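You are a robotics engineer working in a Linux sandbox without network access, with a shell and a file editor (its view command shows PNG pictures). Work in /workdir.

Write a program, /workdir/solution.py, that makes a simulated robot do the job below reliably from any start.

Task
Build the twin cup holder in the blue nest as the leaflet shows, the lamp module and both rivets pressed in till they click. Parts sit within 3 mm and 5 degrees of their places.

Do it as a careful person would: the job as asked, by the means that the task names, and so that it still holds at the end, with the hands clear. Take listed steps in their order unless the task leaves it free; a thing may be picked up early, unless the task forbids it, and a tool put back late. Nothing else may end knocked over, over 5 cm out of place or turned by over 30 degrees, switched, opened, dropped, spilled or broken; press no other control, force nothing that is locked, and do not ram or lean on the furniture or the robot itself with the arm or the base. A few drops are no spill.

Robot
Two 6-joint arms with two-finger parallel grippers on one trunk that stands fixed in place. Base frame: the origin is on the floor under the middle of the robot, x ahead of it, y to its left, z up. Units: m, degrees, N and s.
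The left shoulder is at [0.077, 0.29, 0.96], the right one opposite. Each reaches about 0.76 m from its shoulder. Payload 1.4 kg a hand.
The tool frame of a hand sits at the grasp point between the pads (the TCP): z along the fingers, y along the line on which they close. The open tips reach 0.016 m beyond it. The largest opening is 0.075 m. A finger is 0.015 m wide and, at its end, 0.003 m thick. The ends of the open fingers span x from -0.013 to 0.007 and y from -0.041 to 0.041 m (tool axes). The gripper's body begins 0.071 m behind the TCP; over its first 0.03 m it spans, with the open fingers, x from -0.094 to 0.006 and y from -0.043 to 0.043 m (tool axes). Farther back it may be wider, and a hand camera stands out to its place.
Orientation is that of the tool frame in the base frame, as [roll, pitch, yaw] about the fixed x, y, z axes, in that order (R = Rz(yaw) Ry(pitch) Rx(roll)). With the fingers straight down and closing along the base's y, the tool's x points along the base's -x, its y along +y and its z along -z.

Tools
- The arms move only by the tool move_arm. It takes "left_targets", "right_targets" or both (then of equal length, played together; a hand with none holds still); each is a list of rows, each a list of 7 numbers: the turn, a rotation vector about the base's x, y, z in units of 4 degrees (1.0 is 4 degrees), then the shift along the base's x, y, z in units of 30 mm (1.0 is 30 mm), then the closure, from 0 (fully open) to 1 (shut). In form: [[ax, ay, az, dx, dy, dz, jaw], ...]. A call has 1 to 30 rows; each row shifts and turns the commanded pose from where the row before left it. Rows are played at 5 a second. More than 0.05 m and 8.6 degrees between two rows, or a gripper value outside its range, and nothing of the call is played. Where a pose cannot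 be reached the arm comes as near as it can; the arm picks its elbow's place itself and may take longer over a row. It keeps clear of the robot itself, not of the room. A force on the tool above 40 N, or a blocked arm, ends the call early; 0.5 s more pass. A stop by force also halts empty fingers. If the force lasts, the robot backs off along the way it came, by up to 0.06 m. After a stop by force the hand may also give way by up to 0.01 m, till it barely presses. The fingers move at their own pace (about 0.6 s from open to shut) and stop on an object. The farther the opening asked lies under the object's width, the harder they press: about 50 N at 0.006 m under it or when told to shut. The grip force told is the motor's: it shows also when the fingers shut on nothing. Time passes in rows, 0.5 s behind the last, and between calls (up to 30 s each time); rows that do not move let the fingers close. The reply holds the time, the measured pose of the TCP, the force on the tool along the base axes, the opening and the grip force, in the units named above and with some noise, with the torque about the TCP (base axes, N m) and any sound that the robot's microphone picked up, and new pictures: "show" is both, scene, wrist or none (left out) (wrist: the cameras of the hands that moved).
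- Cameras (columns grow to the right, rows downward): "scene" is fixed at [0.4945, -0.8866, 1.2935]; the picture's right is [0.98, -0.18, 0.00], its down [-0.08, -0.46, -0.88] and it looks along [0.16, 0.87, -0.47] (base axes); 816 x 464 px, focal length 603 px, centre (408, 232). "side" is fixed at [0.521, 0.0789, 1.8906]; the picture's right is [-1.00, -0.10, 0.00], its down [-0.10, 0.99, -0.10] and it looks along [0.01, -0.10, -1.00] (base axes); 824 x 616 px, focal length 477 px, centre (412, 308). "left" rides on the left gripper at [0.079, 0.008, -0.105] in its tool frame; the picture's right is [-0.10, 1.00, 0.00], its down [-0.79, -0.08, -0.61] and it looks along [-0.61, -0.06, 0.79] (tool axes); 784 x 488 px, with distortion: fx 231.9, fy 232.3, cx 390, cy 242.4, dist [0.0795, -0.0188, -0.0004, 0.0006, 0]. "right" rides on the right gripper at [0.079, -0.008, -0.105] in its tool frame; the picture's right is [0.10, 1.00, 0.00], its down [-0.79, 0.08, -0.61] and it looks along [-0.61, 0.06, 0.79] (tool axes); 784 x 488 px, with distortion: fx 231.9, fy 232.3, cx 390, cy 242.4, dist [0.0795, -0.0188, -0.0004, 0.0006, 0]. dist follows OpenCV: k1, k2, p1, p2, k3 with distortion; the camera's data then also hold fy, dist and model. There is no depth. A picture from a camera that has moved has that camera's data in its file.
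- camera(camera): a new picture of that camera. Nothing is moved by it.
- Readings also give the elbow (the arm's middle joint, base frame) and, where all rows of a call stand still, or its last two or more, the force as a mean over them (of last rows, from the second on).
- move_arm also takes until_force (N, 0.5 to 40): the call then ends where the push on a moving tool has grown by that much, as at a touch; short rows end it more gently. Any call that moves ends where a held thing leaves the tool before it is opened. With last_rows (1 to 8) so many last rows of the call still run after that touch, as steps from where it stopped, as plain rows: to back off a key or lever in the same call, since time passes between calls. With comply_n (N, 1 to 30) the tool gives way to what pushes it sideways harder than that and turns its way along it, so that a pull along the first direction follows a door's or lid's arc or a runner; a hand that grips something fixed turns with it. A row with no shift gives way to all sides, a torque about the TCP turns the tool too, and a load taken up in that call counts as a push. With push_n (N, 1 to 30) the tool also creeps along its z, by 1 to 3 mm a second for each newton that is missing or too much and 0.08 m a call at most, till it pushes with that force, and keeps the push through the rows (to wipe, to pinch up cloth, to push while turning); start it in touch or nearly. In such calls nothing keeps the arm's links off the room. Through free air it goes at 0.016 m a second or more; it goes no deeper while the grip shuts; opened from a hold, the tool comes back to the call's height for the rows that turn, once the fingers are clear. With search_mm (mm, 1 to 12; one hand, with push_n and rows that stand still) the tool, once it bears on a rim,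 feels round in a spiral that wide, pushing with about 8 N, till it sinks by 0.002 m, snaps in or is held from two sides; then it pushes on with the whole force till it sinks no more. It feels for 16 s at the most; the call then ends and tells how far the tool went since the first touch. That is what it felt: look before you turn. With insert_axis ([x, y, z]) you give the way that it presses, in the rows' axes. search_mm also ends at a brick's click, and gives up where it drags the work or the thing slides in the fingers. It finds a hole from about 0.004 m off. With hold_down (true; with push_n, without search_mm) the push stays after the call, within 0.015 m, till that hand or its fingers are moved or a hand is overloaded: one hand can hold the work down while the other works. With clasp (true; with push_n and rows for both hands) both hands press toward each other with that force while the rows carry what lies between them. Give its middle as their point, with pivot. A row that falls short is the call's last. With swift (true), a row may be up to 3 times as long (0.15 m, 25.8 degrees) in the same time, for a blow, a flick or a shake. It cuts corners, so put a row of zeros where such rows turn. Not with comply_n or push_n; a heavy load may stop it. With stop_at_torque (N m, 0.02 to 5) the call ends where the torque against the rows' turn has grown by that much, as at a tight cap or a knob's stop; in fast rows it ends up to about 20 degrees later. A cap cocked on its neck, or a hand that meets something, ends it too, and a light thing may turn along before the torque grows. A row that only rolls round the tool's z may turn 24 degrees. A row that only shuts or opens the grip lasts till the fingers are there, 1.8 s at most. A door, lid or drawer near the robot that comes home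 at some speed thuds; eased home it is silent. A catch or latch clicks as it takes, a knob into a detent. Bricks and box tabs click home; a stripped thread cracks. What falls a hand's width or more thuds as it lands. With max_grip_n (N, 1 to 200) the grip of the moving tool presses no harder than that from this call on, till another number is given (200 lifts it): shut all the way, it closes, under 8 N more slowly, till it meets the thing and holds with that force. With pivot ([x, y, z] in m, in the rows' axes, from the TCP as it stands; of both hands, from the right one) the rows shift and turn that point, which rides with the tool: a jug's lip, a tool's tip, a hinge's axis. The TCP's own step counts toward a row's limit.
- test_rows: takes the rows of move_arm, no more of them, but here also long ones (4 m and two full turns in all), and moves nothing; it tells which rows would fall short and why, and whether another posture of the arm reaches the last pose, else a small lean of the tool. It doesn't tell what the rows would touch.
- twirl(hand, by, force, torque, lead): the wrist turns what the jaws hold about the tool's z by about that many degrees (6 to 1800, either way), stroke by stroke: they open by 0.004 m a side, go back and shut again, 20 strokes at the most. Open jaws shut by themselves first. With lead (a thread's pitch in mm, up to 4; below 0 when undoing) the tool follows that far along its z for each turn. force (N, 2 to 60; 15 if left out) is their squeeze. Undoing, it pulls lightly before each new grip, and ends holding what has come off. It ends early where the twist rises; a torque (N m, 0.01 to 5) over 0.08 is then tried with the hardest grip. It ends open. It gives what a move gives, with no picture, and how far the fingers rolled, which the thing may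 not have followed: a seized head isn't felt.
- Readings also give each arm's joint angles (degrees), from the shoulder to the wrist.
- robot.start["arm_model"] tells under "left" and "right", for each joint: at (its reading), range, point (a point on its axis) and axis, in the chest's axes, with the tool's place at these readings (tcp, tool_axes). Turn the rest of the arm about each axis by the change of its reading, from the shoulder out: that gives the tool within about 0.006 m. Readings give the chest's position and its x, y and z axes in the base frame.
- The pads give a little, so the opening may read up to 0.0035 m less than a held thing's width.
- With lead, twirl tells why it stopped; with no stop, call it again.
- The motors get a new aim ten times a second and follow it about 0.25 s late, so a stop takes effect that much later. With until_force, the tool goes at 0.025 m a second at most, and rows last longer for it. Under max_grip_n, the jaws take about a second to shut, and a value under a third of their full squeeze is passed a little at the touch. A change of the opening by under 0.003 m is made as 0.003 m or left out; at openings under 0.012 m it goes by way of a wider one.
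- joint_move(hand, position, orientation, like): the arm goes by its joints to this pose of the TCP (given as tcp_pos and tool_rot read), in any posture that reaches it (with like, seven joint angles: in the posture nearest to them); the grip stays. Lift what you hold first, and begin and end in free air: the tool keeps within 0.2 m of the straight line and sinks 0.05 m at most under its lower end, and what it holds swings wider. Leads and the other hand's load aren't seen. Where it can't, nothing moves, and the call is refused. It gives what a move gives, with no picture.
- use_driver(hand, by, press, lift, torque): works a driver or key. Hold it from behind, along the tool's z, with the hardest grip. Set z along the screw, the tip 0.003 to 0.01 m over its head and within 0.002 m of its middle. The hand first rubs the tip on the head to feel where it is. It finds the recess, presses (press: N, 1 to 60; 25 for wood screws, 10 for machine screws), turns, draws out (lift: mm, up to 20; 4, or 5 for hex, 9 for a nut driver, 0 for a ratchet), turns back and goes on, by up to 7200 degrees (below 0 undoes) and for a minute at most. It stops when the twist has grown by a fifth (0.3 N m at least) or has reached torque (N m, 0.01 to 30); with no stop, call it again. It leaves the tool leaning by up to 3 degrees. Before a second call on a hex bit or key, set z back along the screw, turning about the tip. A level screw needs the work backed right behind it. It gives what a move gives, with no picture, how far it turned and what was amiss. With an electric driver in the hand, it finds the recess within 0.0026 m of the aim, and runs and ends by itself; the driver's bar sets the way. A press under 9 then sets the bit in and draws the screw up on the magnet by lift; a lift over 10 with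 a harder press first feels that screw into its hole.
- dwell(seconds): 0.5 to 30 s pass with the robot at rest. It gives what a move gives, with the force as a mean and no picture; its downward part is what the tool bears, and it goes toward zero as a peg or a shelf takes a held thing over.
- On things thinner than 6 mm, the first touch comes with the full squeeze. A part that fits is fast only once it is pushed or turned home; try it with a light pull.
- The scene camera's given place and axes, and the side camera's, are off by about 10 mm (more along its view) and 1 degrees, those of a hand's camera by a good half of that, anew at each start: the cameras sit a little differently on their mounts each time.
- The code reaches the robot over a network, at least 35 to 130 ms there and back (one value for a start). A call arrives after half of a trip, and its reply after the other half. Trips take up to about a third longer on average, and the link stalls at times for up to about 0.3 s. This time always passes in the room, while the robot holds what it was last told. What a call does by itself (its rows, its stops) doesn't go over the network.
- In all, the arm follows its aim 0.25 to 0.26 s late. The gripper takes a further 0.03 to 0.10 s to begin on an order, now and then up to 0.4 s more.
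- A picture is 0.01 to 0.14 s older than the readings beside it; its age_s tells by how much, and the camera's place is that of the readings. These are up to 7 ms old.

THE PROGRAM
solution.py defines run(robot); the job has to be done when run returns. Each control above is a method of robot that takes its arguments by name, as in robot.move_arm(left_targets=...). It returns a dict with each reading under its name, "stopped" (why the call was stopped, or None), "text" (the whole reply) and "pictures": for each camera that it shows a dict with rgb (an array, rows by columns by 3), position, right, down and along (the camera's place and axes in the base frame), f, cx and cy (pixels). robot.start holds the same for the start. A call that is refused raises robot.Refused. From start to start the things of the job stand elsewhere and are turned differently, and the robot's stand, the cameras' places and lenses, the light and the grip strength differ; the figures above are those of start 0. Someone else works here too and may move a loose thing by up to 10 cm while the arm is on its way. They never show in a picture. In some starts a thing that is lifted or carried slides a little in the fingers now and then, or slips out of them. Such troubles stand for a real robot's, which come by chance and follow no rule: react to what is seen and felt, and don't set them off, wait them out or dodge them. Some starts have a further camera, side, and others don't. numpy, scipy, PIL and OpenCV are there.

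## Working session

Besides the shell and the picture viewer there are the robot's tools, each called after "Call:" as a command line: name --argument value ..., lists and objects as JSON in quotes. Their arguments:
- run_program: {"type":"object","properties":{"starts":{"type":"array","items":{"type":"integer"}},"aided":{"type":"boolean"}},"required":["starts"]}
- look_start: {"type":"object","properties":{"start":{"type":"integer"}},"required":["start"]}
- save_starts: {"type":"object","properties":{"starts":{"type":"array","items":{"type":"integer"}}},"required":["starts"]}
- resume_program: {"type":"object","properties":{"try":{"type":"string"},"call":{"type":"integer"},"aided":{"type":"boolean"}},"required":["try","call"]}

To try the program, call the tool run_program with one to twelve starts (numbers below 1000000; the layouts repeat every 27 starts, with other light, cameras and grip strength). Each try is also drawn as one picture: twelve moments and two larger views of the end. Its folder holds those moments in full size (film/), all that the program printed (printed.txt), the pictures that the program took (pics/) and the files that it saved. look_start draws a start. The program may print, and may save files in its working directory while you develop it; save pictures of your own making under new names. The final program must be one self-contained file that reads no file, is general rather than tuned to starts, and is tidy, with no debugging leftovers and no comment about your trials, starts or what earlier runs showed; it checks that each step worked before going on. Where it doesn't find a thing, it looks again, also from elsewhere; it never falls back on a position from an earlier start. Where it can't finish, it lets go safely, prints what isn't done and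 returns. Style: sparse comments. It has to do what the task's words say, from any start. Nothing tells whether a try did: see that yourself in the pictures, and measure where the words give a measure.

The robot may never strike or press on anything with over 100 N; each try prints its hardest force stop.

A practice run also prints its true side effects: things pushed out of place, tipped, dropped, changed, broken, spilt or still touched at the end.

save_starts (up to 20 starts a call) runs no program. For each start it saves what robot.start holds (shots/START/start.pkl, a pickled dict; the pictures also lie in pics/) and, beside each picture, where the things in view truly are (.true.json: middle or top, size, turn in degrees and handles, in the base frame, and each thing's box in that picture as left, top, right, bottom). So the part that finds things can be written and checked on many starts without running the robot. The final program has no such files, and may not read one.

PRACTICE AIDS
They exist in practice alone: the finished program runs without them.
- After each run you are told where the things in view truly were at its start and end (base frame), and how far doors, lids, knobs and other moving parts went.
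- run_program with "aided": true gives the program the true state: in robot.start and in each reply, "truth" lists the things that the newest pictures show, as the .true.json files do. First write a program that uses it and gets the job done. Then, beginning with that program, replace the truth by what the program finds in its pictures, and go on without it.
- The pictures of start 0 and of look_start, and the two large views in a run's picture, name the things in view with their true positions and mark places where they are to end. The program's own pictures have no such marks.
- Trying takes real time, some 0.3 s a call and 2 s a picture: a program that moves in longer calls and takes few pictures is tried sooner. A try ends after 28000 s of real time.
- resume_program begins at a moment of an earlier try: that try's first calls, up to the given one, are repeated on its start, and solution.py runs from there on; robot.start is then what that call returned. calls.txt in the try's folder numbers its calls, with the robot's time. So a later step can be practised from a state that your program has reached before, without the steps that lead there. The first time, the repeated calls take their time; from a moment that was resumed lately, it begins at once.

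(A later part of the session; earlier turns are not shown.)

Call:
run_program --starts '[2,12,7,13,16,21,4,11,1,26,9,23]' --aided true

```text
start 2: the program ran to its end; ended at 832 s after 340 calls; force stops 1, the hardest at 40 N; side effects: none; picture: runs/037_start2/film.png
truly, at the start (base frame, m): assembly nest middle [0.681, 0.002, 0.749], turned -106.0 degrees; holder housing middle [0.689, 0.289, 0.798], turned -90.0 degrees; trim plate middle [0.691, -0.325, 0.773], turned -96.0 degrees; well mat middle [0.555, 0.376, 0.774], turned -90.0 degrees; light ring middle [0.555, 0.265, 0.773], turned -90.0 degrees; centring finger middle [0.463, 0.38, 0.774], turned -90.0 degrees; centring finger middle [0.462, 0.325, 0.774], turned -90.0 degrees; centring finger middle [0.462, 0.27, 0.774], turned -90.0 degrees; well mat middle [0.567, -0.224, 0.774], turned -96.0 degrees; light ring middle [0.555, -0.335, 0.773], turned -96.0 degrees; centring finger middle [0.475, -0.212, 0.774], turned -96.0 degrees; centring finger middle [0.47, -0.267, 0.774], turned -96.0 degrees; centring finger middle [0.464, -0.321, 0.774], turned -96.0 degrees; push rivet middle [0.554, 0.179, 0.758], turned -90.0 degrees; push rivet middle [0.546, -0.42, 0.758], turned -96.0 degrees; lamp module middle [0.463, -0.387, 0.761], turned -96.0 degrees
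truly, at the end (base frame, m): assembly nest middle [0.658, 0.005, 0.749], turned -89.0 degrees; holder housing middle [0.657, 0.004, 0.784], turned -89.0 degrees; trim plate middle [0.657, 0.004, 0.82], turned -89.0 degrees; well mat middle [0.654, 0.06, 0.764], turned -89.0 degrees; light ring middle [0.656, 0.058, 0.81], turned -89.0 degrees; centring finger middle [0.693, 0.04, 0.794], turned -119.0 degrees; centring finger middle [0.619, 0.039, 0.794], turned 121.0 degrees; centring finger middle [0.655, 0.102, 0.794], turned 1.0 degrees; well mat middle [0.656, -0.051, 0.764], turned -90.0 degrees; light ring middle [0.658, -0.05, 0.81], turned -12.0 degrees; centring finger middle [0.694, -0.03, 0.794], turned -59.0 degrees; centring finger middle [0.621, -0.031, 0.794], turned 61.0 degrees; centring finger middle [0.659, -0.094, 0.794], turned -179.0 degrees; push rivet middle [0.695, 0.005, 0.821], turned -119.0 degrees; push rivet middle [0.619, 0.004, 0.821], turned -89.0 degrees; lamp module middle [0.657, 0.004, 0.805], turned -89.0 degrees
Not done: a ring may lie off centre

start 12: the program ran to its end; ended at 977 s after 402 calls; force stops 1, the hardest at 40 N; side effects: none; picture: runs/037_start12/film.png
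truly, at the start (base frame, m): assembly nest middle [0.692, 0.096, 0.749], turned -82.0 degrees; holder housing middle [0.685, 0.409, 0.798], turned -86.0 degrees; trim plate middle [0.69, -0.215, 0.773], turned -95.0 degrees; well mat middle [0.545, 0.485, 0.774], turned -86.0 degrees; light ring middle [0.553, 0.375, 0.773], turned -86.0 degrees; centring finger middle [0.453, 0.481, 0.774], turned -86.0 degrees; centring finger middle [0.457, 0.427, 0.774], turned -86.0 degrees; centring finger middle [0.461, 0.372, 0.774], turned -86.0 degrees; well mat middle [0.565, -0.116, 0.774], turned -95.0 degrees; light ring middle [0.555, -0.227, 0.773], turned -95.0 degrees; centring finger middle [0.473, -0.105, 0.774], turned -95.0 degrees; centring finger middle [0.468, -0.16, 0.774], turned -95.0 degrees; centring finger middle [0.463, -0.215, 0.774], turned -95.0 degrees; push rivet middle [0.56, 0.289, 0.758], turned -86.0 degrees; push rivet middle [0.547, -0.313, 0.758], turned -95.0 degrees; lamp module middle [0.464, -0.28, 0.761], turned -95.0 degrees
truly, at the end (base frame, m): assembly nest middle [0.67, 0.114, 0.749], turned -71.0 degrees; holder housing middle [0.67, 0.115, 0.784], turned -71.0 degrees; trim plate middle [0.669, 0.115, 0.82], turned -71.0 degrees; well mat middle [0.65, 0.167, 0.764], turned -71.0 degrees; light ring middle [0.652, 0.166, 0.81], turned -71.0 degrees; centring finger middle [0.692, 0.159, 0.794], turned -101.0 degrees; centring finger middle [0.623, 0.135, 0.794], turned 139.0 degrees; centring finger middle [0.637, 0.207, 0.794], turned 19.0 degrees; well mat middle [0.686, 0.061, 0.764], turned -71.0 degrees; light ring middle [0.687, 0.063, 0.81], turned 17.0 degrees; centring finger middle [0.646, 0.07, 0.794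], turned 79.0 degrees; centring finger middle [0.715, 0.094, 0.794], turned -41.0 degrees; centring finger middle [0.701, 0.022, 0.794], turned -161.0 degrees; push rivet middle [0.706, 0.127, 0.821], turned -101.0 degrees; push rivet middle [0.634, 0.102, 0.821], turned -26.0 degrees; lamp module middle [0.669, 0.115, 0.805], turned -71.0 degrees
Not done: a ring may lie off centre

start 7: the program ran to its end; ended at 816 s after 342 calls; force stops 0; side effects: none; picture: runs/037_start7/film.png
truly, at the start (base frame, m): assembly nest middle [0.666, -0.004, 0.749], turned -85.0 degrees; holder housing middle [0.678, 0.294, 0.798], turned -92.0 degrees; trim plate middle [0.676, -0.323, 0.773], turned -96.0 degrees; well mat middle [0.547, 0.385, 0.774], turned -92.0 degrees; light ring middle [0.543, 0.274, 0.773], turned -92.0 degrees; centring finger middle [0.455, 0.392, 0.774], turned -92.0 degrees; centring finger middle [0.453, 0.337, 0.774], turned -92.0 degrees; centring finger middle [0.451, 0.282, 0.774], turned -92.0 degrees; well mat middle [0.551, -0.223, 0.774], turned -96.0 degrees; light ring middle [0.54, -0.334, 0.773], turned -96.0 degrees; centring finger middle [0.46, -0.211, 0.774], turned -96.0 degrees; centring finger middle [0.454, -0.266, 0.774], turned -96.0 degrees; centring finger middle [0.449, -0.321, 0.774], turned -96.0 degrees; push rivet middle [0.54, 0.188, 0.758], turned -92.0 degrees; push rivet middle [0.532, -0.419, 0.758], turned -96.0 degrees; lamp module middle [0.449, -0.386, 0.761], turned -96.0 degrees
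truly, at the end (base frame, m): assembly nest middle [0.642, 0.001, 0.749], turned -89.0 degrees; holder housing middle [0.642, 0.0, 0.784], turned -89.0 degrees; trim plate middle [0.642, 0.0, 0.82], turned -89.0 degrees; well mat middle [0.639, 0.056, 0.764], turned -89.0 degrees; light ring middle [0.641, 0.054, 0.81], turned -69.0 degrees; centring finger middle [0.677, 0.035, 0.794], turned -119.0 degrees; centring finger middle [0.605, 0.034, 0.794], turned 121.0 degrees; centring finger middle [0.64, 0.098, 0.794], turned 1.0 degrees; well mat middle [0.641, -0.055, 0.764], turned -90.0 degrees; light ring middle [0.642, -0.053, 0.81], turned -10.0 degrees; centring finger middle [0.678, -0.034, 0.794], turned -59.0 degrees; centring finger middle [0.605, -0.035, 0.794], turned 61.0 degrees; centring finger middle [0.642, -0.098, 0.794], turned -179.0 degrees; push rivet middle [0.68, 0.001, 0.821], turned -120.0 degrees; push rivet middle [0.604, 0.0, 0.821], turned -74.0 degrees; lamp module middle [0.642, 0.0, 0.805], turned -89.0 degrees
Not done: a ring may lie off centre

start 13: the program ran to its end; ended at 933 s after 375 calls; force stops 0; side effects: none; picture: runs/037_start13/film.png
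truly, at the start (base frame, m): assembly nest middle [0.668, -0.013, 0.749], turned -91.0 degrees; holder housing middle [0.686, 0.298, 0.798], turned -82.0 degrees; trim plate middle [0.667, -0.295, 0.773], turned -92.0 degrees; well mat middle [0.541, 0.365, 0.774], turned -82.0 degrees; light ring middle [0.556, 0.255, 0.773], turned -82.0 degrees; centring finger middle [0.449, 0.355, 0.774], turned -82.0 degrees; centring finger middle [0.457, 0.3, 0.774], turned -82.0 degrees; centring finger middle [0.464, 0.246, 0.774], turned -82.0 degrees; well mat middle [0.536, -0.204, 0.774], turned -92.0 degrees; light ring middle [0.532, -0.315, 0.773], turned -92.0 degrees; centring finger middle [0.444, -0.198, 0.774], turned -92.0 degrees; centring finger middle [0.442, -0.253, 0.774], turned -92.0 degrees; centring finger middle [0.44, -0.308, 0.774], turned -92.0 degrees; push rivet middle [0.568, 0.17, 0.758], turned -82.0 degrees; push rivet middle [0.53, -0.401, 0.758], turned -92.0 degrees; lamp module middle [0.445, -0.373, 0.761], turned -92.0 degrees
truly, at the end (base frame, m): assembly nest middle [0.626, -0.029, 0.749], turned -104.0 degrees; holder housing middle [0.626, -0.028, 0.784], turned -104.0 degrees; trim plate middle [0.626, -0.028, 0.82], turned -104.0 degrees; well mat middle [0.637, 0.026, 0.764], turned -103.0 degrees; light ring middle [0.64, 0.024, 0.81], turned -84.0 degrees; centring finger middle [0.669, -0.004, 0.794], turned -134.0 degrees; centring finger middle [0.598, 0.013, 0.794], turned 106.0 degrees; centring finger middle [0.649, 0.067, 0.794], turned -14.0 degrees; well mat middle [0.611, -0.082, 0.764], turned -104.0 degrees; light ring middle [0.612, -0.082, 0.81], turned -12.0 degrees; centring finger middle [0.653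, -0.071, 0.794], turned -74.0 degrees; centring finger middle [0.581, -0.054, 0.794], turned 46.0 degrees; centring finger middle [0.602, -0.123, 0.794], turned 166.0 degrees; push rivet middle [0.663, -0.038, 0.821], turned -134.0 degrees; push rivet middle [0.589, -0.019, 0.821], turned -104.0 degrees; lamp module middle [0.626, -0.029, 0.805], turned -103.0 degrees
Not done: a ring may lie off centre

start 16: the program ran to its end; ended at 810 s after 334 calls; force stops 0; side effects: none; picture: runs/037_start16/film.png
truly, at the start (base frame, m): assembly nest middle [0.647, -0.014, 0.749], turned -82.0 degrees; holder housing middle [0.675, 0.269, 0.798], turned -94.0 degrees; trim plate middle [0.707, -0.298, 0.773], turned -91.0 degrees; well mat middle [0.548, 0.365, 0.774], turned -94.0 degrees; light ring middle [0.54, 0.254, 0.773], turned -94.0 degrees; centring finger middle [0.456, 0.374, 0.774], turned -94.0 degrees; centring finger middle [0.452, 0.319, 0.774], turned -94.0 degrees; centring finger middle [0.448, 0.264, 0.774], turned -94.0 degrees; well mat middle [0.574, -0.208, 0.774], turned -91.0 degrees; light ring middle [0.572, -0.319, 0.773], turned -91.0 degrees; centring finger middle [0.482, -0.203, 0.774], turned -91.0 degrees; centring finger middle [0.481, -0.258, 0.774], turned -91.0 degrees; centring finger middle [0.48, -0.313, 0.774], turned -91.0 degrees; push rivet middle [0.534, 0.168, 0.758], turned -94.0 degrees; push rivet middle [0.571, -0.405, 0.758], turned -91.0 degrees; lamp module middle [0.485, -0.379, 0.761], turned -91.0 degrees
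truly, at the end (base frame, m): assembly nest middle [0.63, -0.005, 0.749], turned -78.0 degrees; holder housing middle [0.63, -0.005, 0.784], turned -79.0 degrees; trim plate middle [0.63, -0.005, 0.82], turned -79.0 degrees; well mat middle [0.617, 0.05, 0.764], turned -78.0 degrees; light ring middle [0.619, 0.049, 0.81], turned -47.0 degrees; centring finger middle [0.658, 0.036, 0.794], turned -109.0 degrees; centring finger middle [0.587, 0.022, 0.794], turned 131.0 degrees; centring finger middle [0.61, 0.091, 0.794], turned 11.0 degrees; well mat middle [0.639, -0.06, 0.764], turned -79.0 degrees; light ring middle [0.642, -0.06, 0.81], turned -109.0 degrees; centring finger middle [0.672, -0.031, 0.794], turned -49.0 degrees; centring finger middle [0.6, -0.046, 0.794], turned 71.0 degrees; centring finger middle [0.649, -0.101, 0.794], turned -169.0 degrees; push rivet middle [0.667, 0.003, 0.821], turned -123.0 degrees; push rivet middle [0.593, -0.012, 0.821], turned -78.0 degrees; lamp module middle [0.63, -0.005, 0.805], turned -79.0 degrees
Not done: the nest is not back in its place

start 21: the program ran to its end; ended at 719 s after 292 calls; force stops 0; side effects: none; picture: runs/037_start21/film.png
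truly, at the start (base frame, m): assembly nest middle [0.625, 0.0, 0.749], turned -96.0 degrees; holder housing middle [0.634, 0.31, 0.798], turned -91.0 degrees; trim plate middle [0.636, -0.305, 0.773], turned -94.0 degrees; well mat middle [0.502, 0.399, 0.774], turned -91.0 degrees; light ring middle [0.5, 0.288, 0.773], turned -91.0 degrees; centring finger middle [0.409, 0.404, 0.774], turned -91.0 degrees; centring finger middle [0.408, 0.349, 0.774], turned -91.0 degrees; centring finger middle [0.407, 0.294, 0.774], turned -91.0 degrees; well mat middle [0.509, -0.209, 0.774], turned -94.0 degrees; light ring middle [0.501, -0.32, 0.773], turned -94.0 degrees; centring finger middle [0.417, -0.2, 0.774], turned -94.0 degrees; centring finger middle [0.413, -0.255, 0.774], turned -94.0 degrees; centring finger middle [0.409, -0.31, 0.774], turned -94.0 degrees; push rivet middle [0.498, 0.202, 0.758], turned -91.0 degrees; push rivet middle [0.495, -0.406, 0.758], turned -94.0 degrees; lamp module middle [0.411, -0.375, 0.761], turned -94.0 degrees
truly, at the end (base frame, m): assembly nest middle [0.597, 0.015, 0.749], turned -87.0 degrees; holder housing middle [0.597, 0.015, 0.784], turned -87.0 degrees; trim plate middle [0.597, 0.014, 0.82], turned -88.0 degrees; well mat middle [0.592, 0.07, 0.764], turned -87.0 degrees; light ring middle [0.594, 0.069, 0.81], turned -55.0 degrees; centring finger middle [0.631, 0.051, 0.794], turned -117.0 degrees; centring finger middle [0.558, 0.047, 0.794], turned 122.0 degrees; centring finger middle [0.592, 0.112, 0.794], turned 3.0 degrees; well mat middle [0.597, -0.041, 0.764], turned -88.0 degrees; light ring middle [0.599, -0.04, 0.81], turned -56.0 degrees; centring finger middle [0.634, -0.018, 0.794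], turned -58.0 degrees; centring finger middle [0.562, -0.021, 0.794], turned 63.0 degrees; centring finger middle [0.601, -0.083, 0.794], turned -177.0 degrees; push rivet middle [0.635, 0.016, 0.821], turned -118.0 degrees; push rivet middle [0.559, 0.013, 0.821], turned -43.0 degrees; lamp module middle [0.596, 0.015, 0.805], turned -87.0 degrees
The cup holder is built.

start 4: the program ran to its end; ended at 635 s after 264 calls; force stops 0; side effects: none; picture: runs/037_start4/film.png
truly, at the start (base frame, m): assembly nest middle [0.616, 0.005, 0.749], turned -98.0 degrees; holder housing middle [0.64, 0.299, 0.798], turned -88.0 degrees; trim plate middle [0.636, -0.322, 0.773], turned -94.0 degrees; well mat middle [0.503, 0.381, 0.774], turned -88.0 degrees; light ring middle [0.507, 0.27, 0.773], turned -88.0 degrees; centring finger middle [0.411, 0.38, 0.774], turned -88.0 degrees; centring finger middle [0.413, 0.325, 0.774], turned -88.0 degrees; centring finger middle [0.415, 0.27, 0.774], turned -88.0 degrees; well mat middle [0.508, -0.226, 0.774], turned -94.0 degrees; light ring middle [0.5, -0.337, 0.773], turned -94.0 degrees; centring finger middle [0.416, -0.217, 0.774], turned -94.0 degrees; centring finger middle [0.412, -0.272, 0.774], turned -94.0 degrees; centring finger middle [0.409, -0.327, 0.774], turned -94.0 degrees; push rivet middle [0.511, 0.184, 0.758], turned -88.0 degrees; push rivet middle [0.495, -0.423, 0.758], turned -94.0 degrees; lamp module middle [0.411, -0.392, 0.761], turned -94.0 degrees
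truly, at the end (base frame, m): assembly nest middle [0.606, -0.014, 0.749], turned -90.0 degrees; holder housing middle [0.605, -0.015, 0.784], turned -90.0 degrees; trim plate middle [0.605, -0.015, 0.82], turned -90.0 degrees; well mat middle [0.604, 0.041, 0.764], turned -90.0 degrees; light ring middle [0.605, 0.04, 0.81], turned -57.0 degrees; centring finger middle [0.641, 0.02, 0.794], turned -120.0 degrees; centring finger middle [0.569, 0.02, 0.794], turned 120.0 degrees; centring finger middle [0.605, 0.083, 0.794], turned 0.0 degrees; well mat middle [0.603, -0.07, 0.764], turned -91.0 degrees; light ring middle [0.604, -0.069, 0.81], turned -59.0 degrees; centring finger middle [0.641, -0.049, 0.794], turned -60.0 degrees; centring finger middle [0.568, -0.049, 0.794], turned 60.0 degrees; centring finger middle [0.604, -0.112, 0.794], turned 180.0 degrees; push rivet middle [0.643, -0.015, 0.821], turned -121.0 degrees; push rivet middle [0.567, -0.014, 0.821], turned -90.0 degrees; lamp module middle [0.605, -0.015, 0.805], turned -90.0 degrees
The cup holder is built.

start 11: the program ran to its end; ended at 697 s after 287 calls; force stops 0; side effects: none; picture: runs/037_start11/film.png
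truly, at the start (base frame, m): assembly nest middle [0.534, -0.016, 0.749], turned -99.0 degrees; holder housing middle [0.576, 0.273, 0.798], turned -98.0 degrees; trim plate middle [0.597, -0.303, 0.773], turned -89.0 degrees; well mat middle [0.456, 0.379, 0.774], turned -98.0 degrees; light ring middle [0.44, 0.269, 0.773], turned -98.0 degrees; centring finger middle [0.365, 0.395, 0.774], turned -98.0 degrees; centring finger middle [0.358, 0.341, 0.774], turned -98.0 degrees; centring finger middle [0.35, 0.286, 0.774], turned -98.0 degrees; well mat middle [0.461, -0.219, 0.774], turned -89.0 degrees; light ring middle [0.463, -0.33, 0.773], turned -89.0 degrees; centring finger middle [0.369, -0.218, 0.774], turned -89.0 degrees; centring finger middle [0.37, -0.273, 0.774], turned -89.0 degrees; centring finger middle [0.371, -0.328, 0.774], turned -89.0 degrees; push rivet middle [0.428, 0.184, 0.758], turned -98.0 degrees; push rivet middle [0.465, -0.416, 0.758], turned -89.0 degrees; lamp module middle [0.379, -0.393, 0.761], turned -89.0 degrees
truly, at the end (base frame, m): assembly nest middle [0.502, -0.002, 0.749], turned -92.0 degrees; holder housing middle [0.502, -0.003, 0.784], turned -92.0 degrees; trim plate middle [0.502, -0.003, 0.82], turned -92.0 degrees; well mat middle [0.502, 0.054, 0.764], turned -93.0 degrees; light ring middle [0.503, 0.052, 0.81], turned -62.0 degrees; centring finger middle [0.539, 0.031, 0.794], turned -122.0 degrees; centring finger middle [0.466, 0.033, 0.794], turned 118.0 degrees; centring finger middle [0.505, 0.095, 0.794], turned -2.0 degrees; well mat middle [0.499, -0.058, 0.764], turned -92.0 degrees; light ring middle [0.5, -0.058, 0.81], turned -61.0 degrees; centring finger middle [0.537, -0.039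, 0.794], turned -62.0 degrees; centring finger middle [0.464, -0.036, 0.794], turned 58.0 degrees; centring finger middle [0.498, -0.101, 0.794], turned 178.0 degrees; push rivet middle [0.54, -0.004, 0.821], turned -123.0 degrees; push rivet middle [0.464, -0.001, 0.821], turned -92.0 degrees; lamp module middle [0.502, -0.003, 0.805], turned -91.0 degrees
The cup holder is built.

start 1: the program ran to its end; ended at 649 s after 271 calls; force stops 1, the hardest at 40 N; side effects: none; picture: runs/037_start1/film.png
truly, at the start (base frame, m): assembly nest middle [0.598, -0.003, 0.749], turned -72.0 degrees; holder housing middle [0.629, 0.295, 0.798], turned -93.0 degrees; trim plate middle [0.617, -0.311, 0.773], turned -90.0 degrees; well mat middle [0.5, 0.389, 0.774], turned -93.0 degrees; light ring middle [0.494, 0.279, 0.773], turned -93.0 degrees; centring finger middle [0.408, 0.398, 0.774], turned -93.0 degrees; centring finger middle [0.405, 0.343, 0.774], turned -93.0 degrees; centring finger middle [0.402, 0.288, 0.774], turned -93.0 degrees; well mat middle [0.483, -0.225, 0.774], turned -90.0 degrees; light ring middle [0.483, -0.336, 0.773], turned -90.0 degrees; centring finger middle [0.391, -0.222, 0.774], turned -90.0 degrees; centring finger middle [0.391, -0.277, 0.774], turned -90.0 degrees; centring finger middle [0.391, -0.332, 0.774], turned -90.0 degrees; push rivet middle [0.489, 0.193, 0.758], turned -93.0 degrees; push rivet middle [0.484, -0.422, 0.758], turned -90.0 degrees; lamp module middle [0.397, -0.397, 0.761], turned -90.0 degrees
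truly, at the end (base frame, m): assembly nest middle [0.57, -0.008, 0.749], turned -91.0 degrees; holder housing middle [0.57, -0.008, 0.784], turned -91.0 degrees; trim plate middle [0.569, -0.007, 0.82], turned -91.0 degrees; well mat middle [0.569, 0.048, 0.764], turned -91.0 degrees; light ring middle [0.571, 0.048, 0.81], turned -60.0 degrees; centring finger middle [0.606, 0.026, 0.794], turned -121.0 degrees; centring finger middle [0.533, 0.027, 0.794], turned 119.0 degrees; centring finger middle [0.571, 0.09, 0.794], turned -1.0 degrees; well mat middle [0.567, -0.064, 0.764], turned -91.0 degrees; light ring middle [0.568, -0.063, 0.81], turned -63.0 degrees; centring finger middle [0.605, -0.043, 0.794], turned -61.0 degrees; centring finger middle [0.532, -0.042, 0.794], turned 59.0 degrees; centring finger middle [0.567, -0.106, 0.794], turned 179.0 degrees; push rivet middle [0.608, -0.009, 0.821], turned -121.0 degrees; push rivet middle [0.532, -0.007, 0.821], turned -91.0 degrees; lamp module middle [0.57, -0.008, 0.805], turned -91.0 degrees
The cup holder is built.

start 26: the program ran to its end; ended at 672 s after 269 calls; force stops 0; side effects: none; picture: runs/037_start26/film.png
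truly, at the start (base frame, m): assembly nest middle [0.64, 0.14, 0.749], turned -90.0 degrees; holder housing middle [0.685, 0.42, 0.798], turned -91.0 degrees; trim plate middle [0.686, -0.142, 0.773], turned -92.0 degrees; well mat middle [0.552, 0.51, 0.774], turned -91.0 degrees; light ring middle [0.55, 0.399, 0.773], turned -91.0 degrees; centring finger middle [0.46, 0.515, 0.774], turned -91.0 degrees; centring finger middle [0.459, 0.46, 0.774], turned -91.0 degrees; centring finger middle [0.458, 0.405, 0.774], turned -91.0 degrees; well mat middle [0.556, -0.049, 0.774], turned -92.0 degrees; light ring middle [0.551, -0.16, 0.773], turned -92.0 degrees; centring finger middle [0.464, -0.042, 0.774], turned -92.0 degrees; centring finger middle [0.462, -0.097, 0.774], turned -92.0 degrees; centring finger middle [0.459, -0.152, 0.774], turned -92.0 degrees; push rivet middle [0.549, 0.313, 0.758], turned -91.0 degrees; push rivet middle [0.548, -0.246, 0.758], turned -92.0 degrees; lamp module middle [0.463, -0.217, 0.761], turned -92.0 degrees
truly, at the end (base frame, m): assembly nest middle [0.616, 0.148, 0.749], turned -91.0 degrees; holder housing middle [0.615, 0.148, 0.784], turned -91.0 degrees; trim plate middle [0.614, 0.149, 0.82], turned -91.0 degrees; well mat middle [0.614, 0.204, 0.764], turned -91.0 degrees; light ring middle [0.615, 0.203, 0.81], turned -103.0 degrees; centring finger middle [0.652, 0.182, 0.794], turned -121.0 degrees; centring finger middle [0.578, 0.184, 0.794], turned 119.0 degrees; centring finger middle [0.616, 0.246, 0.794], turned -1.0 degrees; well mat middle [0.612, 0.092, 0.764], turned -91.0 degrees; light ring middle [0.614, 0.094, 0.81], turned -62.0 degrees; centring finger middle [0.65, 0.113, 0.794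], turned -61.0 degrees; centring finger middle [0.578, 0.115, 0.794], turned 59.0 degrees; centring finger middle [0.613, 0.05, 0.794], turned 179.0 degrees; push rivet middle [0.653, 0.148, 0.821], turned -106.0 degrees; push rivet middle [0.577, 0.149, 0.821], turned -46.0 degrees; lamp module middle [0.615, 0.148, 0.805], turned -92.0 degrees
The cup holder is built.

start 9: the program ran to its end; ended at 723 s after 283 calls; force stops 0; side effects: none; picture: runs/037_start9/film.png
truly, at the start (base frame, m): assembly nest middle [0.59, -0.06, 0.749], turned -90.0 degrees; holder housing middle [0.64, 0.234, 0.798], turned -85.0 degrees; trim plate middle [0.655, -0.335, 0.773], turned -90.0 degrees; well mat middle [0.498, 0.308, 0.774], turned -85.0 degrees; light ring middle [0.508, 0.198, 0.773], turned -85.0 degrees; centring finger middle [0.406, 0.303, 0.774], turned -85.0 degrees; centring finger middle [0.411, 0.248, 0.774], turned -85.0 degrees; centring finger middle [0.416, 0.193, 0.774], turned -85.0 degrees; well mat middle [0.52, -0.249, 0.774], turned -90.0 degrees; light ring middle [0.521, -0.36, 0.773], turned -90.0 degrees; centring finger middle [0.428, -0.246, 0.774], turned -90.0 degrees; centring finger middle [0.428, -0.301, 0.774], turned -90.0 degrees; centring finger middle [0.429, -0.356, 0.774], turned -90.0 degrees; push rivet middle [0.516, 0.112, 0.758], turned -85.0 degrees; push rivet middle [0.521, -0.446, 0.758], turned -90.0 degrees; lamp module middle [0.435, -0.421, 0.761], turned -90.0 degrees
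truly, at the end (base frame, m): assembly nest middle [0.571, -0.061, 0.749], turned -89.0 degrees; holder housing middle [0.571, -0.062, 0.784], turned -89.0 degrees; trim plate middle [0.57, -0.062, 0.82], turned -89.0 degrees; well mat middle [0.568, -0.006, 0.764], turned -89.0 degrees; light ring middle [0.569, -0.007, 0.81], turned -57.0 degrees; centring finger middle [0.606, -0.026, 0.794], turned -119.0 degrees; centring finger middle [0.533, -0.028, 0.794], turned 121.0 degrees; centring finger middle [0.568, 0.036, 0.794], turned 1.0 degrees; well mat middle [0.57, -0.118, 0.764], turned -89.0 degrees; light ring middle [0.571, -0.117, 0.81], turned -53.0 degrees; centring finger middle [0.607, -0.096, 0.794], turned -59.0 degrees; centring finger middle [0.534, -0.096, 0.794], turned 61.0 degrees; centring finger middle [0.572, -0.16, 0.794], turned -178.0 degrees; push rivet middle [0.609, -0.061, 0.821], turned -134.0 degrees; push rivet middle [0.533, -0.062, 0.821], turned -57.0 degrees; lamp module middle [0.571, -0.062, 0.805], turned -89.0 degrees
The cup holder is built.

start 23: the program ran to its end; ended at 742 s after 298 calls; force stops 0; side effects: none; picture: runs/037_start23/film.png
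truly, at the start (base frame, m): assembly nest middle [0.655, 0.082, 0.749], turned -91.0 degrees; holder housing middle [0.678, 0.388, 0.798], turned -88.0 degrees; trim plate middle [0.685, -0.201, 0.773], turned -88.0 degrees; well mat middle [0.541, 0.47, 0.774], turned -88.0 degrees; light ring middle [0.545, 0.359, 0.773], turned -88.0 degrees; centring finger middle [0.449, 0.47, 0.774], turned -88.0 degrees; centring finger middle [0.451, 0.415, 0.774], turned -88.0 degrees; centring finger middle [0.453, 0.36, 0.774], turned -88.0 degrees; well mat middle [0.548, -0.119, 0.774], turned -88.0 degrees; light ring middle [0.552, -0.23, 0.773], turned -88.0 degrees; centring finger middle [0.455, -0.119, 0.774], turned -88.0 degrees; centring finger middle [0.457, -0.174, 0.774], turned -88.0 degrees; centring finger middle [0.459, -0.229, 0.774], turned -88.0 degrees; push rivet middle [0.549, 0.273, 0.758], turned -88.0 degrees; push rivet middle [0.555, -0.316, 0.758], turned -88.0 degrees; lamp module middle [0.468, -0.294, 0.761], turned -88.0 degrees
truly, at the end (base frame, m): assembly nest middle [0.625, 0.088, 0.749], turned -90.0 degrees; holder housing middle [0.625, 0.088, 0.784], turned -90.0 degrees; trim plate middle [0.624, 0.088, 0.82], turned -90.0 degrees; well mat middle [0.623, 0.144, 0.764], turned -91.0 degrees; light ring middle [0.625, 0.143, 0.81], turned -70.0 degrees; centring finger middle [0.661, 0.122, 0.794], turned -120.0 degrees; centring finger middle [0.588, 0.123, 0.794], turned 120.0 degrees; centring finger middle [0.625, 0.186, 0.794], turned 0.0 degrees; well mat middle [0.622, 0.032, 0.764], turned -91.0 degrees; light ring middle [0.624, 0.034, 0.81], turned 2.0 degrees; centring finger middle [0.66, 0.053, 0.794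], turned -60.0 degrees; centring finger middle [0.588, 0.054, 0.794], turned 60.0 degrees; centring finger middle [0.623, -0.01, 0.794], turned 180.0 degrees; push rivet middle [0.663, 0.088, 0.821], turned -121.0 degrees; push rivet middle [0.587, 0.088, 0.821], turned -45.0 degrees; lamp module middle [0.624, 0.088, 0.805], turned -91.0 degrees
The cup holder is built.
```

```bash
cd /workdir && for s in 2 12 7 13 16; do echo "== $s"; sed -n '/CHECKPOINT 15/,$p' runs/037_start$s/log.txt | grep -v "haul\|\] fit\|TEXT" | cut -c1-150 | awk '!/fetch miss/{print} /fetch miss/{printf "%s %.1f; ", $1, $5}' | head -34; done
```

```text
== 2
== 12
== 7
== 13
== 16
```

```bash
cd /workdir && python3 tools/sm.py '037*' 6 | cut -c1-200 | head -90
```

```text
037_start1 38:matL:LOST mat 41:matL:NOTE seek mat 76.92388432273879 0.9372647670092805 154:lampR:STOP(hand): the force on the tool p)
037_start11 66:fingerL:grip(-0.1,0.1,1°)err[-2.4 -0.7  1.2  1. ] 110:fingerR:grip(0.4,0.2,0°)err[ 3.1 -0.1  1.   1. ] 181:ringR:grip(-1.2,1.2,1°)err[2.3 0.6 1.2 1. ]
037_start12 260:rivetR:STOP(and): the force on the tool pa) 367:rivetR:BLOCKED 397:rivetR:BLOCKED 401:rivetR:GIVEUP GiveUp('a ring may lie off centre')
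037_start13 374:rivetR:GIVEUP GiveUp('a ring may lie off centre')
037_start16 188:plateR:grip(-0.3,0.6,-9°)err[0.4 0.4 0.9 0. ] 317:rivetR:GIVEUP GiveUp('the nest is not back in its place')
037_start2 161:lampR:STOP(hand): the force on the tool p) 339:rivetR:GIVEUP GiveUp('a ring may lie off centre')
037_start21 66:fingerL:grip(0.1,0.3,-0°)err[-2.3 -0.5  1.5  0. ] 179:ringR:try2
037_start23 9:nest:NOTE jump [ 45.59  22.19 -33.64  -2.4    0.62  -5. 9:nest:LOST nest 237:rivetR:grip(0.6,0.7,-6°)err[-0.2 -0.8  1.9  0. ]
037_start26 56:matR:grip(-0.7,0.9,-0°)err[-2.4 -0.   1.1  0. ] 93:fingerL:grip(-0.1,0.1,0°)err[ 1.4 -2.   1.1  1. ] 154:lampR:STOP(hand): the arm was blocked (ha) 226:rivetR:STOP(hand): the arm was bl
037_start4 216:rivetR:grip(-0.7,0.4,-1°)err[-1.9  1.   1.9  1. ]
037_start7 30:housingL:grip(-0.0,0.9,-4°)err[0.8 1.1 0.7 0. ] 225:rivetR:grip(-0.6,0.5,-1°)err[-1.9  0.1  1.8  1. ] 341:rivetR:GIVEUP GiveUp('a ring may lie off centre')
037_start9 55:matR:grip(-0.3,0.6,-0°)err[-2.3 -0.9  1.4  0. ] 197:plateR:grip(-4.8,3.7,1°)err[ 0.4 -0.1 -0.1  0. ]
```

```bash
cd /workdir && for s in 2 12 7 ; do echo "== $s"; n=$(grep -n CHECKPOINT runs/037_start$s/log.txt | tail -1 | cut -d: -f1); tail -n +$n runs/037_start$s/log.txt | grep -v "haul\|\] fit\|TEXT" | sed 's/\[\[\([^]]*\)\], \[\([^]]*\)\]\]\[\[.*/ rings \1 | \2/' | cut -c1-140 | awk '!/fetch miss/{print} /fetch miss/{printf "%.0f; ", $5}' | head -42; done
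```

```text
== 2
[242 618s] CHECKPOINT 14rivet
104; 46; 2; [249 636s] down left [-17.05   1.23  10.39  -0.04   0.21   0.01]
[250 638s] contact [-2.04  1.02  1.52] [-2.6  2.4  2.7]
[274 676s] nest at [652.42  -7.45 740.     0.     0.    -0.08]
31; 2; 1; [278 689s] CENTRE left 51.75820701522534 [ 0.57 -2.38  0.57]  rings -0.1, 53.0, 0.0 | 0.1, -54.0, 77.0
[279 691s] at part [-1.07  0.13 -0.99 -0.12  0.07 -0.09]
[279 691s] in [10.87 18.15  7.07]
[280 692s] out [10.85 28.54  3.81] [ 7.9 -5.2 -0.5]  rings -0.1, 53.0, 0.0 | 0.1, -54.0, 77.0
[281 694s] out [ 9.16 18.    3.06] [-10.9   6.    1.5]  rings -0.1, 53.0, 0.0 | 0.1, -54.0, 77.0
27; 2; 1; [285 704s] CENTRE left 51.916730465957244 [ 0.28 -2.74  0.58]  rings -0.1, 53.0, 0.0 | 0.1, -54.0, 77.0
[286 706s] at part [ 0.52 -0.08 -0.73 -0.09  0.01 -0.09]
[286 706s] in [10.1  17.94  5.65]
[287 708s] out [11.2  28.21  4.05] [12.5 -6.8 -1.5]  rings -0.1, 53.0, 0.0 | 0.1, -54.0, 77.0
[288 709s] out [ 9.39 16.83  2.48] [-6.4  3.1  1.4]  rings -0.1, 53.0, 0.0 | 0.1, -54.0, 77.0
26; 0; [291 717s] CENTRE left 52.01297189202171 [ 0.3  -2.65  0.58]  rings -0.1, 53.0, 0.0 | 0.1, -54.0, 77.0
[292 719s] at part [ 1.36  0.03  0.16 -0.03  0.21 -0.02]
[292 719s] in [10.26 18.03  4.42]
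[293 720s] out [11.97 28.41  3.94] [ 6.9 -5.5 -0.9]  rings -0.1, 53.0, 0.0 | 0.1, -54.0, 77.0
[294 722s] out [10.89 17.74  3.49] [-7.   5.3  1.2]  rings -0.1, 53.0, 0.0 | 0.1, -54.0, 77.0
21; 6; 2; 1; [299 735s] CENTRE left 52.0007122254692 [ 0.23 -2.59  0.58]  rings -0.1, 53.0, 0.0 | 0.1, -54.0, 77.0
[300 737s] at part [-0.64 -0.3  -1.17 -0.22  0.03 -0.2 ]
[300 737s] in [10.47 17.74  6.84]
[301 739s] out [11.35 28.74  3.81] [ 4.8 -5.  -1.2]  rings -0.1, 53.0, 0.0 | 0.1, -54.0, 77.0
[302 741s] out [10.55 17.24  3.04] [-11.    5.7   0.8]  rings -0.1, 53.0, 0.0 | 0.1, -54.0, 77.0
29; 1; [305 748s] CENTRE left 51.8377535664346 [ 0.24 -2.74  0.58]  rings -0.1, 53.0, 0.0 | 0.1, -54.0, 77.0
[306 750s] at part [-0.23  0.12 -0.41 -0.    0.09 -0.19]
[306 750s] in [10.8  18.11  6.04]
[307 752s] out [11.6  29.24  5.06] [ 7.1 -5.9 -0.6]  rings -0.1, 53.0, 0.0 | 0.1, -54.0, 77.0
[308 754s] out [ 9.99 17.67  3.88] [-6.3  3.2  1.1]  rings -0.1, 53.0, 0.0 | 0.1, -54.0, 77.0
30; 2; 1; [314 770s] CENTRE right 49.28504264765493 [-0.23  2.32  0.38]  rings -0.1, 53.0, 0.0 | 0.1, -54.0, 77.0
[315 772s] at part [-0.79  0.35 -0.33 -0.11 -0.14 -0.02]
[315 772s] in [ 11.28 -17.63   6.44]
[316 773s] out [ 11.64 -27.2    1.56] [10.6  6.5 -1.1]  rings -0.1, 53.0, 0.0 | 0.1, -54.0, 77.0
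[317 775s] out [  9.92 -16.65  -0.93] [-7.4 -3.2  0.9]  rings -0.1, 53.0, 0.0 | 0.1, -54.0, 77.0
25; 4; 4; 1; [322 788s] CENTRE right 49.0666724641319 [-0.16  3.61  0.38]  rings -0.1, 53.0, 0.0 | 0.1, -54.0, 77.0
[323 790s] at part [-0.32  0.52 -0.35 -0.18 -0.04 -0.09]
[323 790s] in [ 10.95 -17.44   6.09]
[324 792s] out [ 11.29 -28.     2.21] [13.2  7.6 -2.8]  rings -0.1, 54.0, 0.0 | 0.1, -54.0, 77.0
[325 794s] out [ 10.74 -16.9    0.33] [-9.  -5.4  1.5]  rings -0.1, 54.0, 0.0 | 0.1, -54.0, 77.0
15; 7; 5; 2; [330 807s] CENTRE right 49.26204113346742 [0.09 2.53 0.38]  rings -0.1, 54.0, 0.0 | 0.1, -54.0, 77.0
[331 809s] at part [-1.07 -0.28 -1.4   0.11 -0.11  0.13]
[331 809s] in [ 10.66 -18.29   7.35]
== 12
[242 607s] CHECKPOINT 14rivet
105; 44; 2; [249 626s] down left [-16.47   1.47  10.67   0.11   0.01   0.16]
[250 628s] contact [-1.32  0.6   2.76] [-2.3  0.9  2.4]
[260 642s] STOPPED stopped in row 4 (left hand): the force on the tool passed its limit at 40 N (the readings are from after the stop); the 
[263 650s] nest at [528.73  95.16 740.     0.     0.     2.48]
105; 44; 4; 2; [268 666s] down left [-15.95  -1.17  13.48  -0.21  -0.35  -0.18]
[269 668s] contact [-1.85  0.32  2.56] [-3.5  0.9  3.6]
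[287 698s] nest at [667.42 108.   740.     0.     0.    18.83]
107; 45; 3; 1; [292 714s] down left [-16.45  -0.9   12.3   -0.16  -0.02  -0.05]
[293 716s] contact [-2.19 -0.21  1.85] [-4.2  2.9  2.8]
[297 725s] nest at [667.53 107.91 740.     0.     0.    18.87]
105; 45; 2; [301 738s] down left [-14.87  -0.81  12.39  -0.13  -0.02  -0.08]
[302 740s] contact [-3.43  0.34  1.62] [-7.2  4.2  3.5]
[306 749s] nest at [667.69 107.9  740.     0.     0.    18.87]
107; 44; 0; [310 762s] down left [-16.14   0.03  11.72  -0.02   0.08   0.13]
[311 764s] contact [-1.81 -1.43  2.78] [-2.6  0.7  2.7]
[315 773s] nest at [667.72 107.81 740.     0.     0.    18.82]
107; 46; 3; 4; 3; 1; [322 794s] down left [-15.8   -0.59  12.95  -0.29  -0.13   0.09]
[323 796s] contact [-3.15  0.69  2.1 ] [-4.5  3.2  1.9]
[327 805s] nest at [667.79 107.79 740.     0.     0.    18.85]
31; 2; 1; [331 818s] CENTRE left 42.66364315487968 [ 0.08 -2.07  0.37]  rings -0.7, 53.1, 0.0 | -0.9, -54.7, 88.0
[332 819s] at part [ 0.08 -0.38 -0.54  0.    0.19 -0.11]
[332 819s] in [10.54 17.62  5.84]
[333 821s] out [10.13 31.39  2.29] [13.1 -5.6 -1.4]  rings -0.7, 53.1, 0.0 | -0.9, -54.7, 88.0
[334 823s] out [ 9.42 19.95  1.99] [-7.3  3.8  0.7]  rings -0.7, 53.1, 0.0 | -0.9, -54.7, 88.0
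22; 6; 1; [338 833s] CENTRE left 43.06832968503471 [-0.21 -2.84  0.38]  rings -0.7, 53.1, 0.0 | -0.9, -54.7, 88.0
[339 835s] at part [ 0.06 -0.18 -0.35  0.14 -0.22 -0.26]
[339 835s] in [10.75 17.81  5.76]
[340 836s] out [10.41 30.75  2.29] [ 8.5 -4.3 -0.1]  rings -0.4, 54.1, 0.0 | -0.9, -54.7, 88.0
[341 838s] out [10.04 18.47  0.87] [-6.6  2.7  0.3]  rings -0.4, 54.1, 0.0 | -0.9, -54.7, 88.0
28; 1; [344 845s] CENTRE left 42.81621845526672 [-0.26 -2.85  0.38]  rings -0.4, 54.1, 0.0 | -0.9, -54.7, 88.0
[345 847s] at part [-2.01 -0.45 -0.53  0.13  0.03 -0.17]
[345 847s] in [12.11 17.54  7.27]
[346 849s] out [11.39 33.25  4.68] [ 8.2 -3.5 -1.2]  rings -0.4, 54.1, 0.0 | -0.5, -53.8, 88.0
[347 850s] out [10.5  21.5   4.77] [-7.4  2.8  0.6]  rings -0.4, 54.1, 0.0 | -0.5, -53.8, 88.0
30; 1; [350 858s] CENTRE left 42.82838993731235 [-0.31 -2.83  0.38]  rings -0.4, 54.1, 0.0 | -0.5, -53.8, 88.0
[351 860s] at part [-0.57 -0.92 -0.69 -0.05 -0.08 -0.15]
[351 860s] in [10.96 17.1   6.42]
[352 862s] out [11.29 32.45  3.54] [ 8.2 -4.1 -0.4]  rings -0.7, 53.1, 0.0 | -0.9, -54.7, 88.0
[353 863s] out [12.19 19.78  4.09] [-8.4  3.4  0.8]  rings -0.7, 53.1, 0.0 | -0.9, -54.7, 88.0
28; 3; 2; [357 873s] CENTRE left 43.0000025126933 [-0.27 -2.83  0.38]  rings -0.7, 53.1, 0.0 | -0.9, -54.7, 88.0
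[358 875s] at part [-0.47 -0.09 -0.63  0.03  0.06  0.04]
== 7
[237 596s] CHECKPOINT 14rivet
106; 46; 3; 1; [244 613s] down right [-16.95  -0.19  11.37   0.25   0.    -0.06]
[245 615s] contact [-1.4   0.22  1.87] [-2.4 -5.4  2. ]
[268 650s] nest at [645.57   5.23 740.     0.     0.     0.96]
30; 2; [272 665s] CENTRE left 48.69914134112199 [ 0.28 -2.54  0.34]  rings -1.1, 53.0, 20.0 | -0.9, -54.0, 79.0
[273 666s] at part [-2.7  -1.2  -1.71  0.02 -0.25 -0.33]
[274 668s] topped [-0.58 -0.89 -0.65  0.01 -0.15 -0.28]
[274 668s] in [10.92 17.11  6.49]
[275 669s] out [11.35 29.85  3.67] [ 7.8 -4.5 -2.7]  rings -1.1, 53.0, 20.0 | -0.9, -54.0, 79.0
[276 671s] out [11.59 17.57  6.11] [-6.6  3.4  1. ]  rings -1.1, 53.0, 20.0 | -0.9, -54.0, 79.0
32; 1; [279 678s] CENTRE left 48.56716607319538 [-0.01 -3.03  0.34]  rings -1.1, 53.0, 20.0 | -0.9, -54.0, 79.0
[280 680s] at part [ 0.63 -0.25 -0.37  0.07  0.1   0.23]
[280 680s] in [10.3  17.74  5.36]
[281 682s] out [10.71 28.16  2.89] [ 6.9 -5.1 -1. ]  rings -1.1, 53.0, 20.0 | -0.9, -53.0, 79.0
[282 683s] out [10.21 15.94  1.76] [-7.1  4.4  0.9]  rings -1.1, 53.0, 20.0 | -0.9, -53.0, 79.0
24; 2; [285 691s] CENTRE left 48.870204427928144 [-0.06 -2.98  0.34]  rings -1.1, 53.0, 20.0 | -0.9, -53.0, 79.0
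[286 693s] at part [-3.22 -0.4  -2.03  0.03 -0.41 -0.01]
[287 694s] topped [ 1.58 -0.5   0.98  0.   -0.11 -0.16]
[287 694s] in [10.73 17.51  3.77]
[288 695s] out [12.24 28.89  2.93] [ 8.  -6.3 -0.3]  rings -0.1, 54.0, 20.0 | -0.9, -53.0, 79.0
[289 697s] out [12.54 16.86  4.41] [-7.4  4.6 -0.7]  rings -0.1, 54.0, 20.0 | -0.9, -53.0, 79.0
25; 5; 1; [293 707s] CENTRE left 48.50261454440252 [-0.02 -2.87  0.34]  rings -0.1, 54.0, 20.0 | -0.9, -53.0, 79.0
[294 709s] at part [-2.04 -1.58 -0.43  0.26  0.05 -0.24]
[294 709s] in [12.03 16.38  7.4 ]
[295 711s] out [12.3  29.02  2.97] [ 6.9 -4.7 -0.8]  rings -0.1, 54.0, 20.0 | -0.9, -53.0, 79.0
[296 713s] out [13.15 16.07  2.97] [-6.6  4.5  0.4]  rings -0.1, 54.0, 20.0 | -0.9, -53.0, 79.0
25; 4; 1; [300 723s] CENTRE left 48.76104383435106 [ 0.1  -2.91  0.34]  rings -0.1, 54.0, 20.0 | -0.9, -53.0, 79.0
[301 725s] at part [ 0.34  0.21  0.15 -0.03 -0.1   0.09]
[301 725s] in [10.93 18.23  5.24]
[302 726s] out [11.5  29.    2.59] [ 6.1 -4.6 -0.7]  rings -0.1, 54.0, 20.0 | -0.9, -53.0, 79.0
[303 728s] out [11.14 17.57  1.38] [-6.3  3.5  1.5]  rings -0.1, 54.0, 20.0 | -0.9, -53.0, 79.0
34; 1; [308 741s] CENTRE right 48.86538161283954 [0.32 2.44 0.22]  rings -0.1, 54.0, 20.0 | -0.9, -53.0, 79.0
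[309 743s] at part [ 2.    0.12  0.85  0.24 -0.09 -0.08]
[309 743s] in [ 10.34 -17.93   3.55]
[310 745s] out [ 11.73 -26.49  -0.04] [ 7.   4.8 -1.6]  rings -0.1, 53.0, 20.0 | -0.9, -54.0, 79.0
[311 746s] out [  9.41 -15.89  -3.82] [-5.9 -3.8  0.7]  rings -0.1, 53.0, 20.0 | -0.9, -54.0, 79.0
20; 8; 2; 1; [316 759s] CENTRE right 48.639862748447115 [1.11 3.23 0.22]  rings -0.1, 53.0, 20.0 | -0.9, -54.0, 79.0
[317 761s] at part [-0.67  0.54 -0.25 -0.22  0.14  0.01]
[317 761s] in [ 11.24 -17.42   6.25]
[318 763s] out [ 11.45 -27.14   2.33] [ 9.8  6.6 -1.1]  rings -0.1, 53.0, 20.0 | -0.9, -54.0, 79.0
[319 764s] out [ 10.31 -15.92   1.37] [-12.3  -5.8   1.2]  rings -0.1, 53.0, 20.0 | -0.9, -54.0, 79.0
23; 6; 2; [323 774s] CENTRE right 48.78906491907571 [1.18 3.37 0.22]  rings -0.1, 53.0, 20.0 | -0.9, -54.0, 79.0
```

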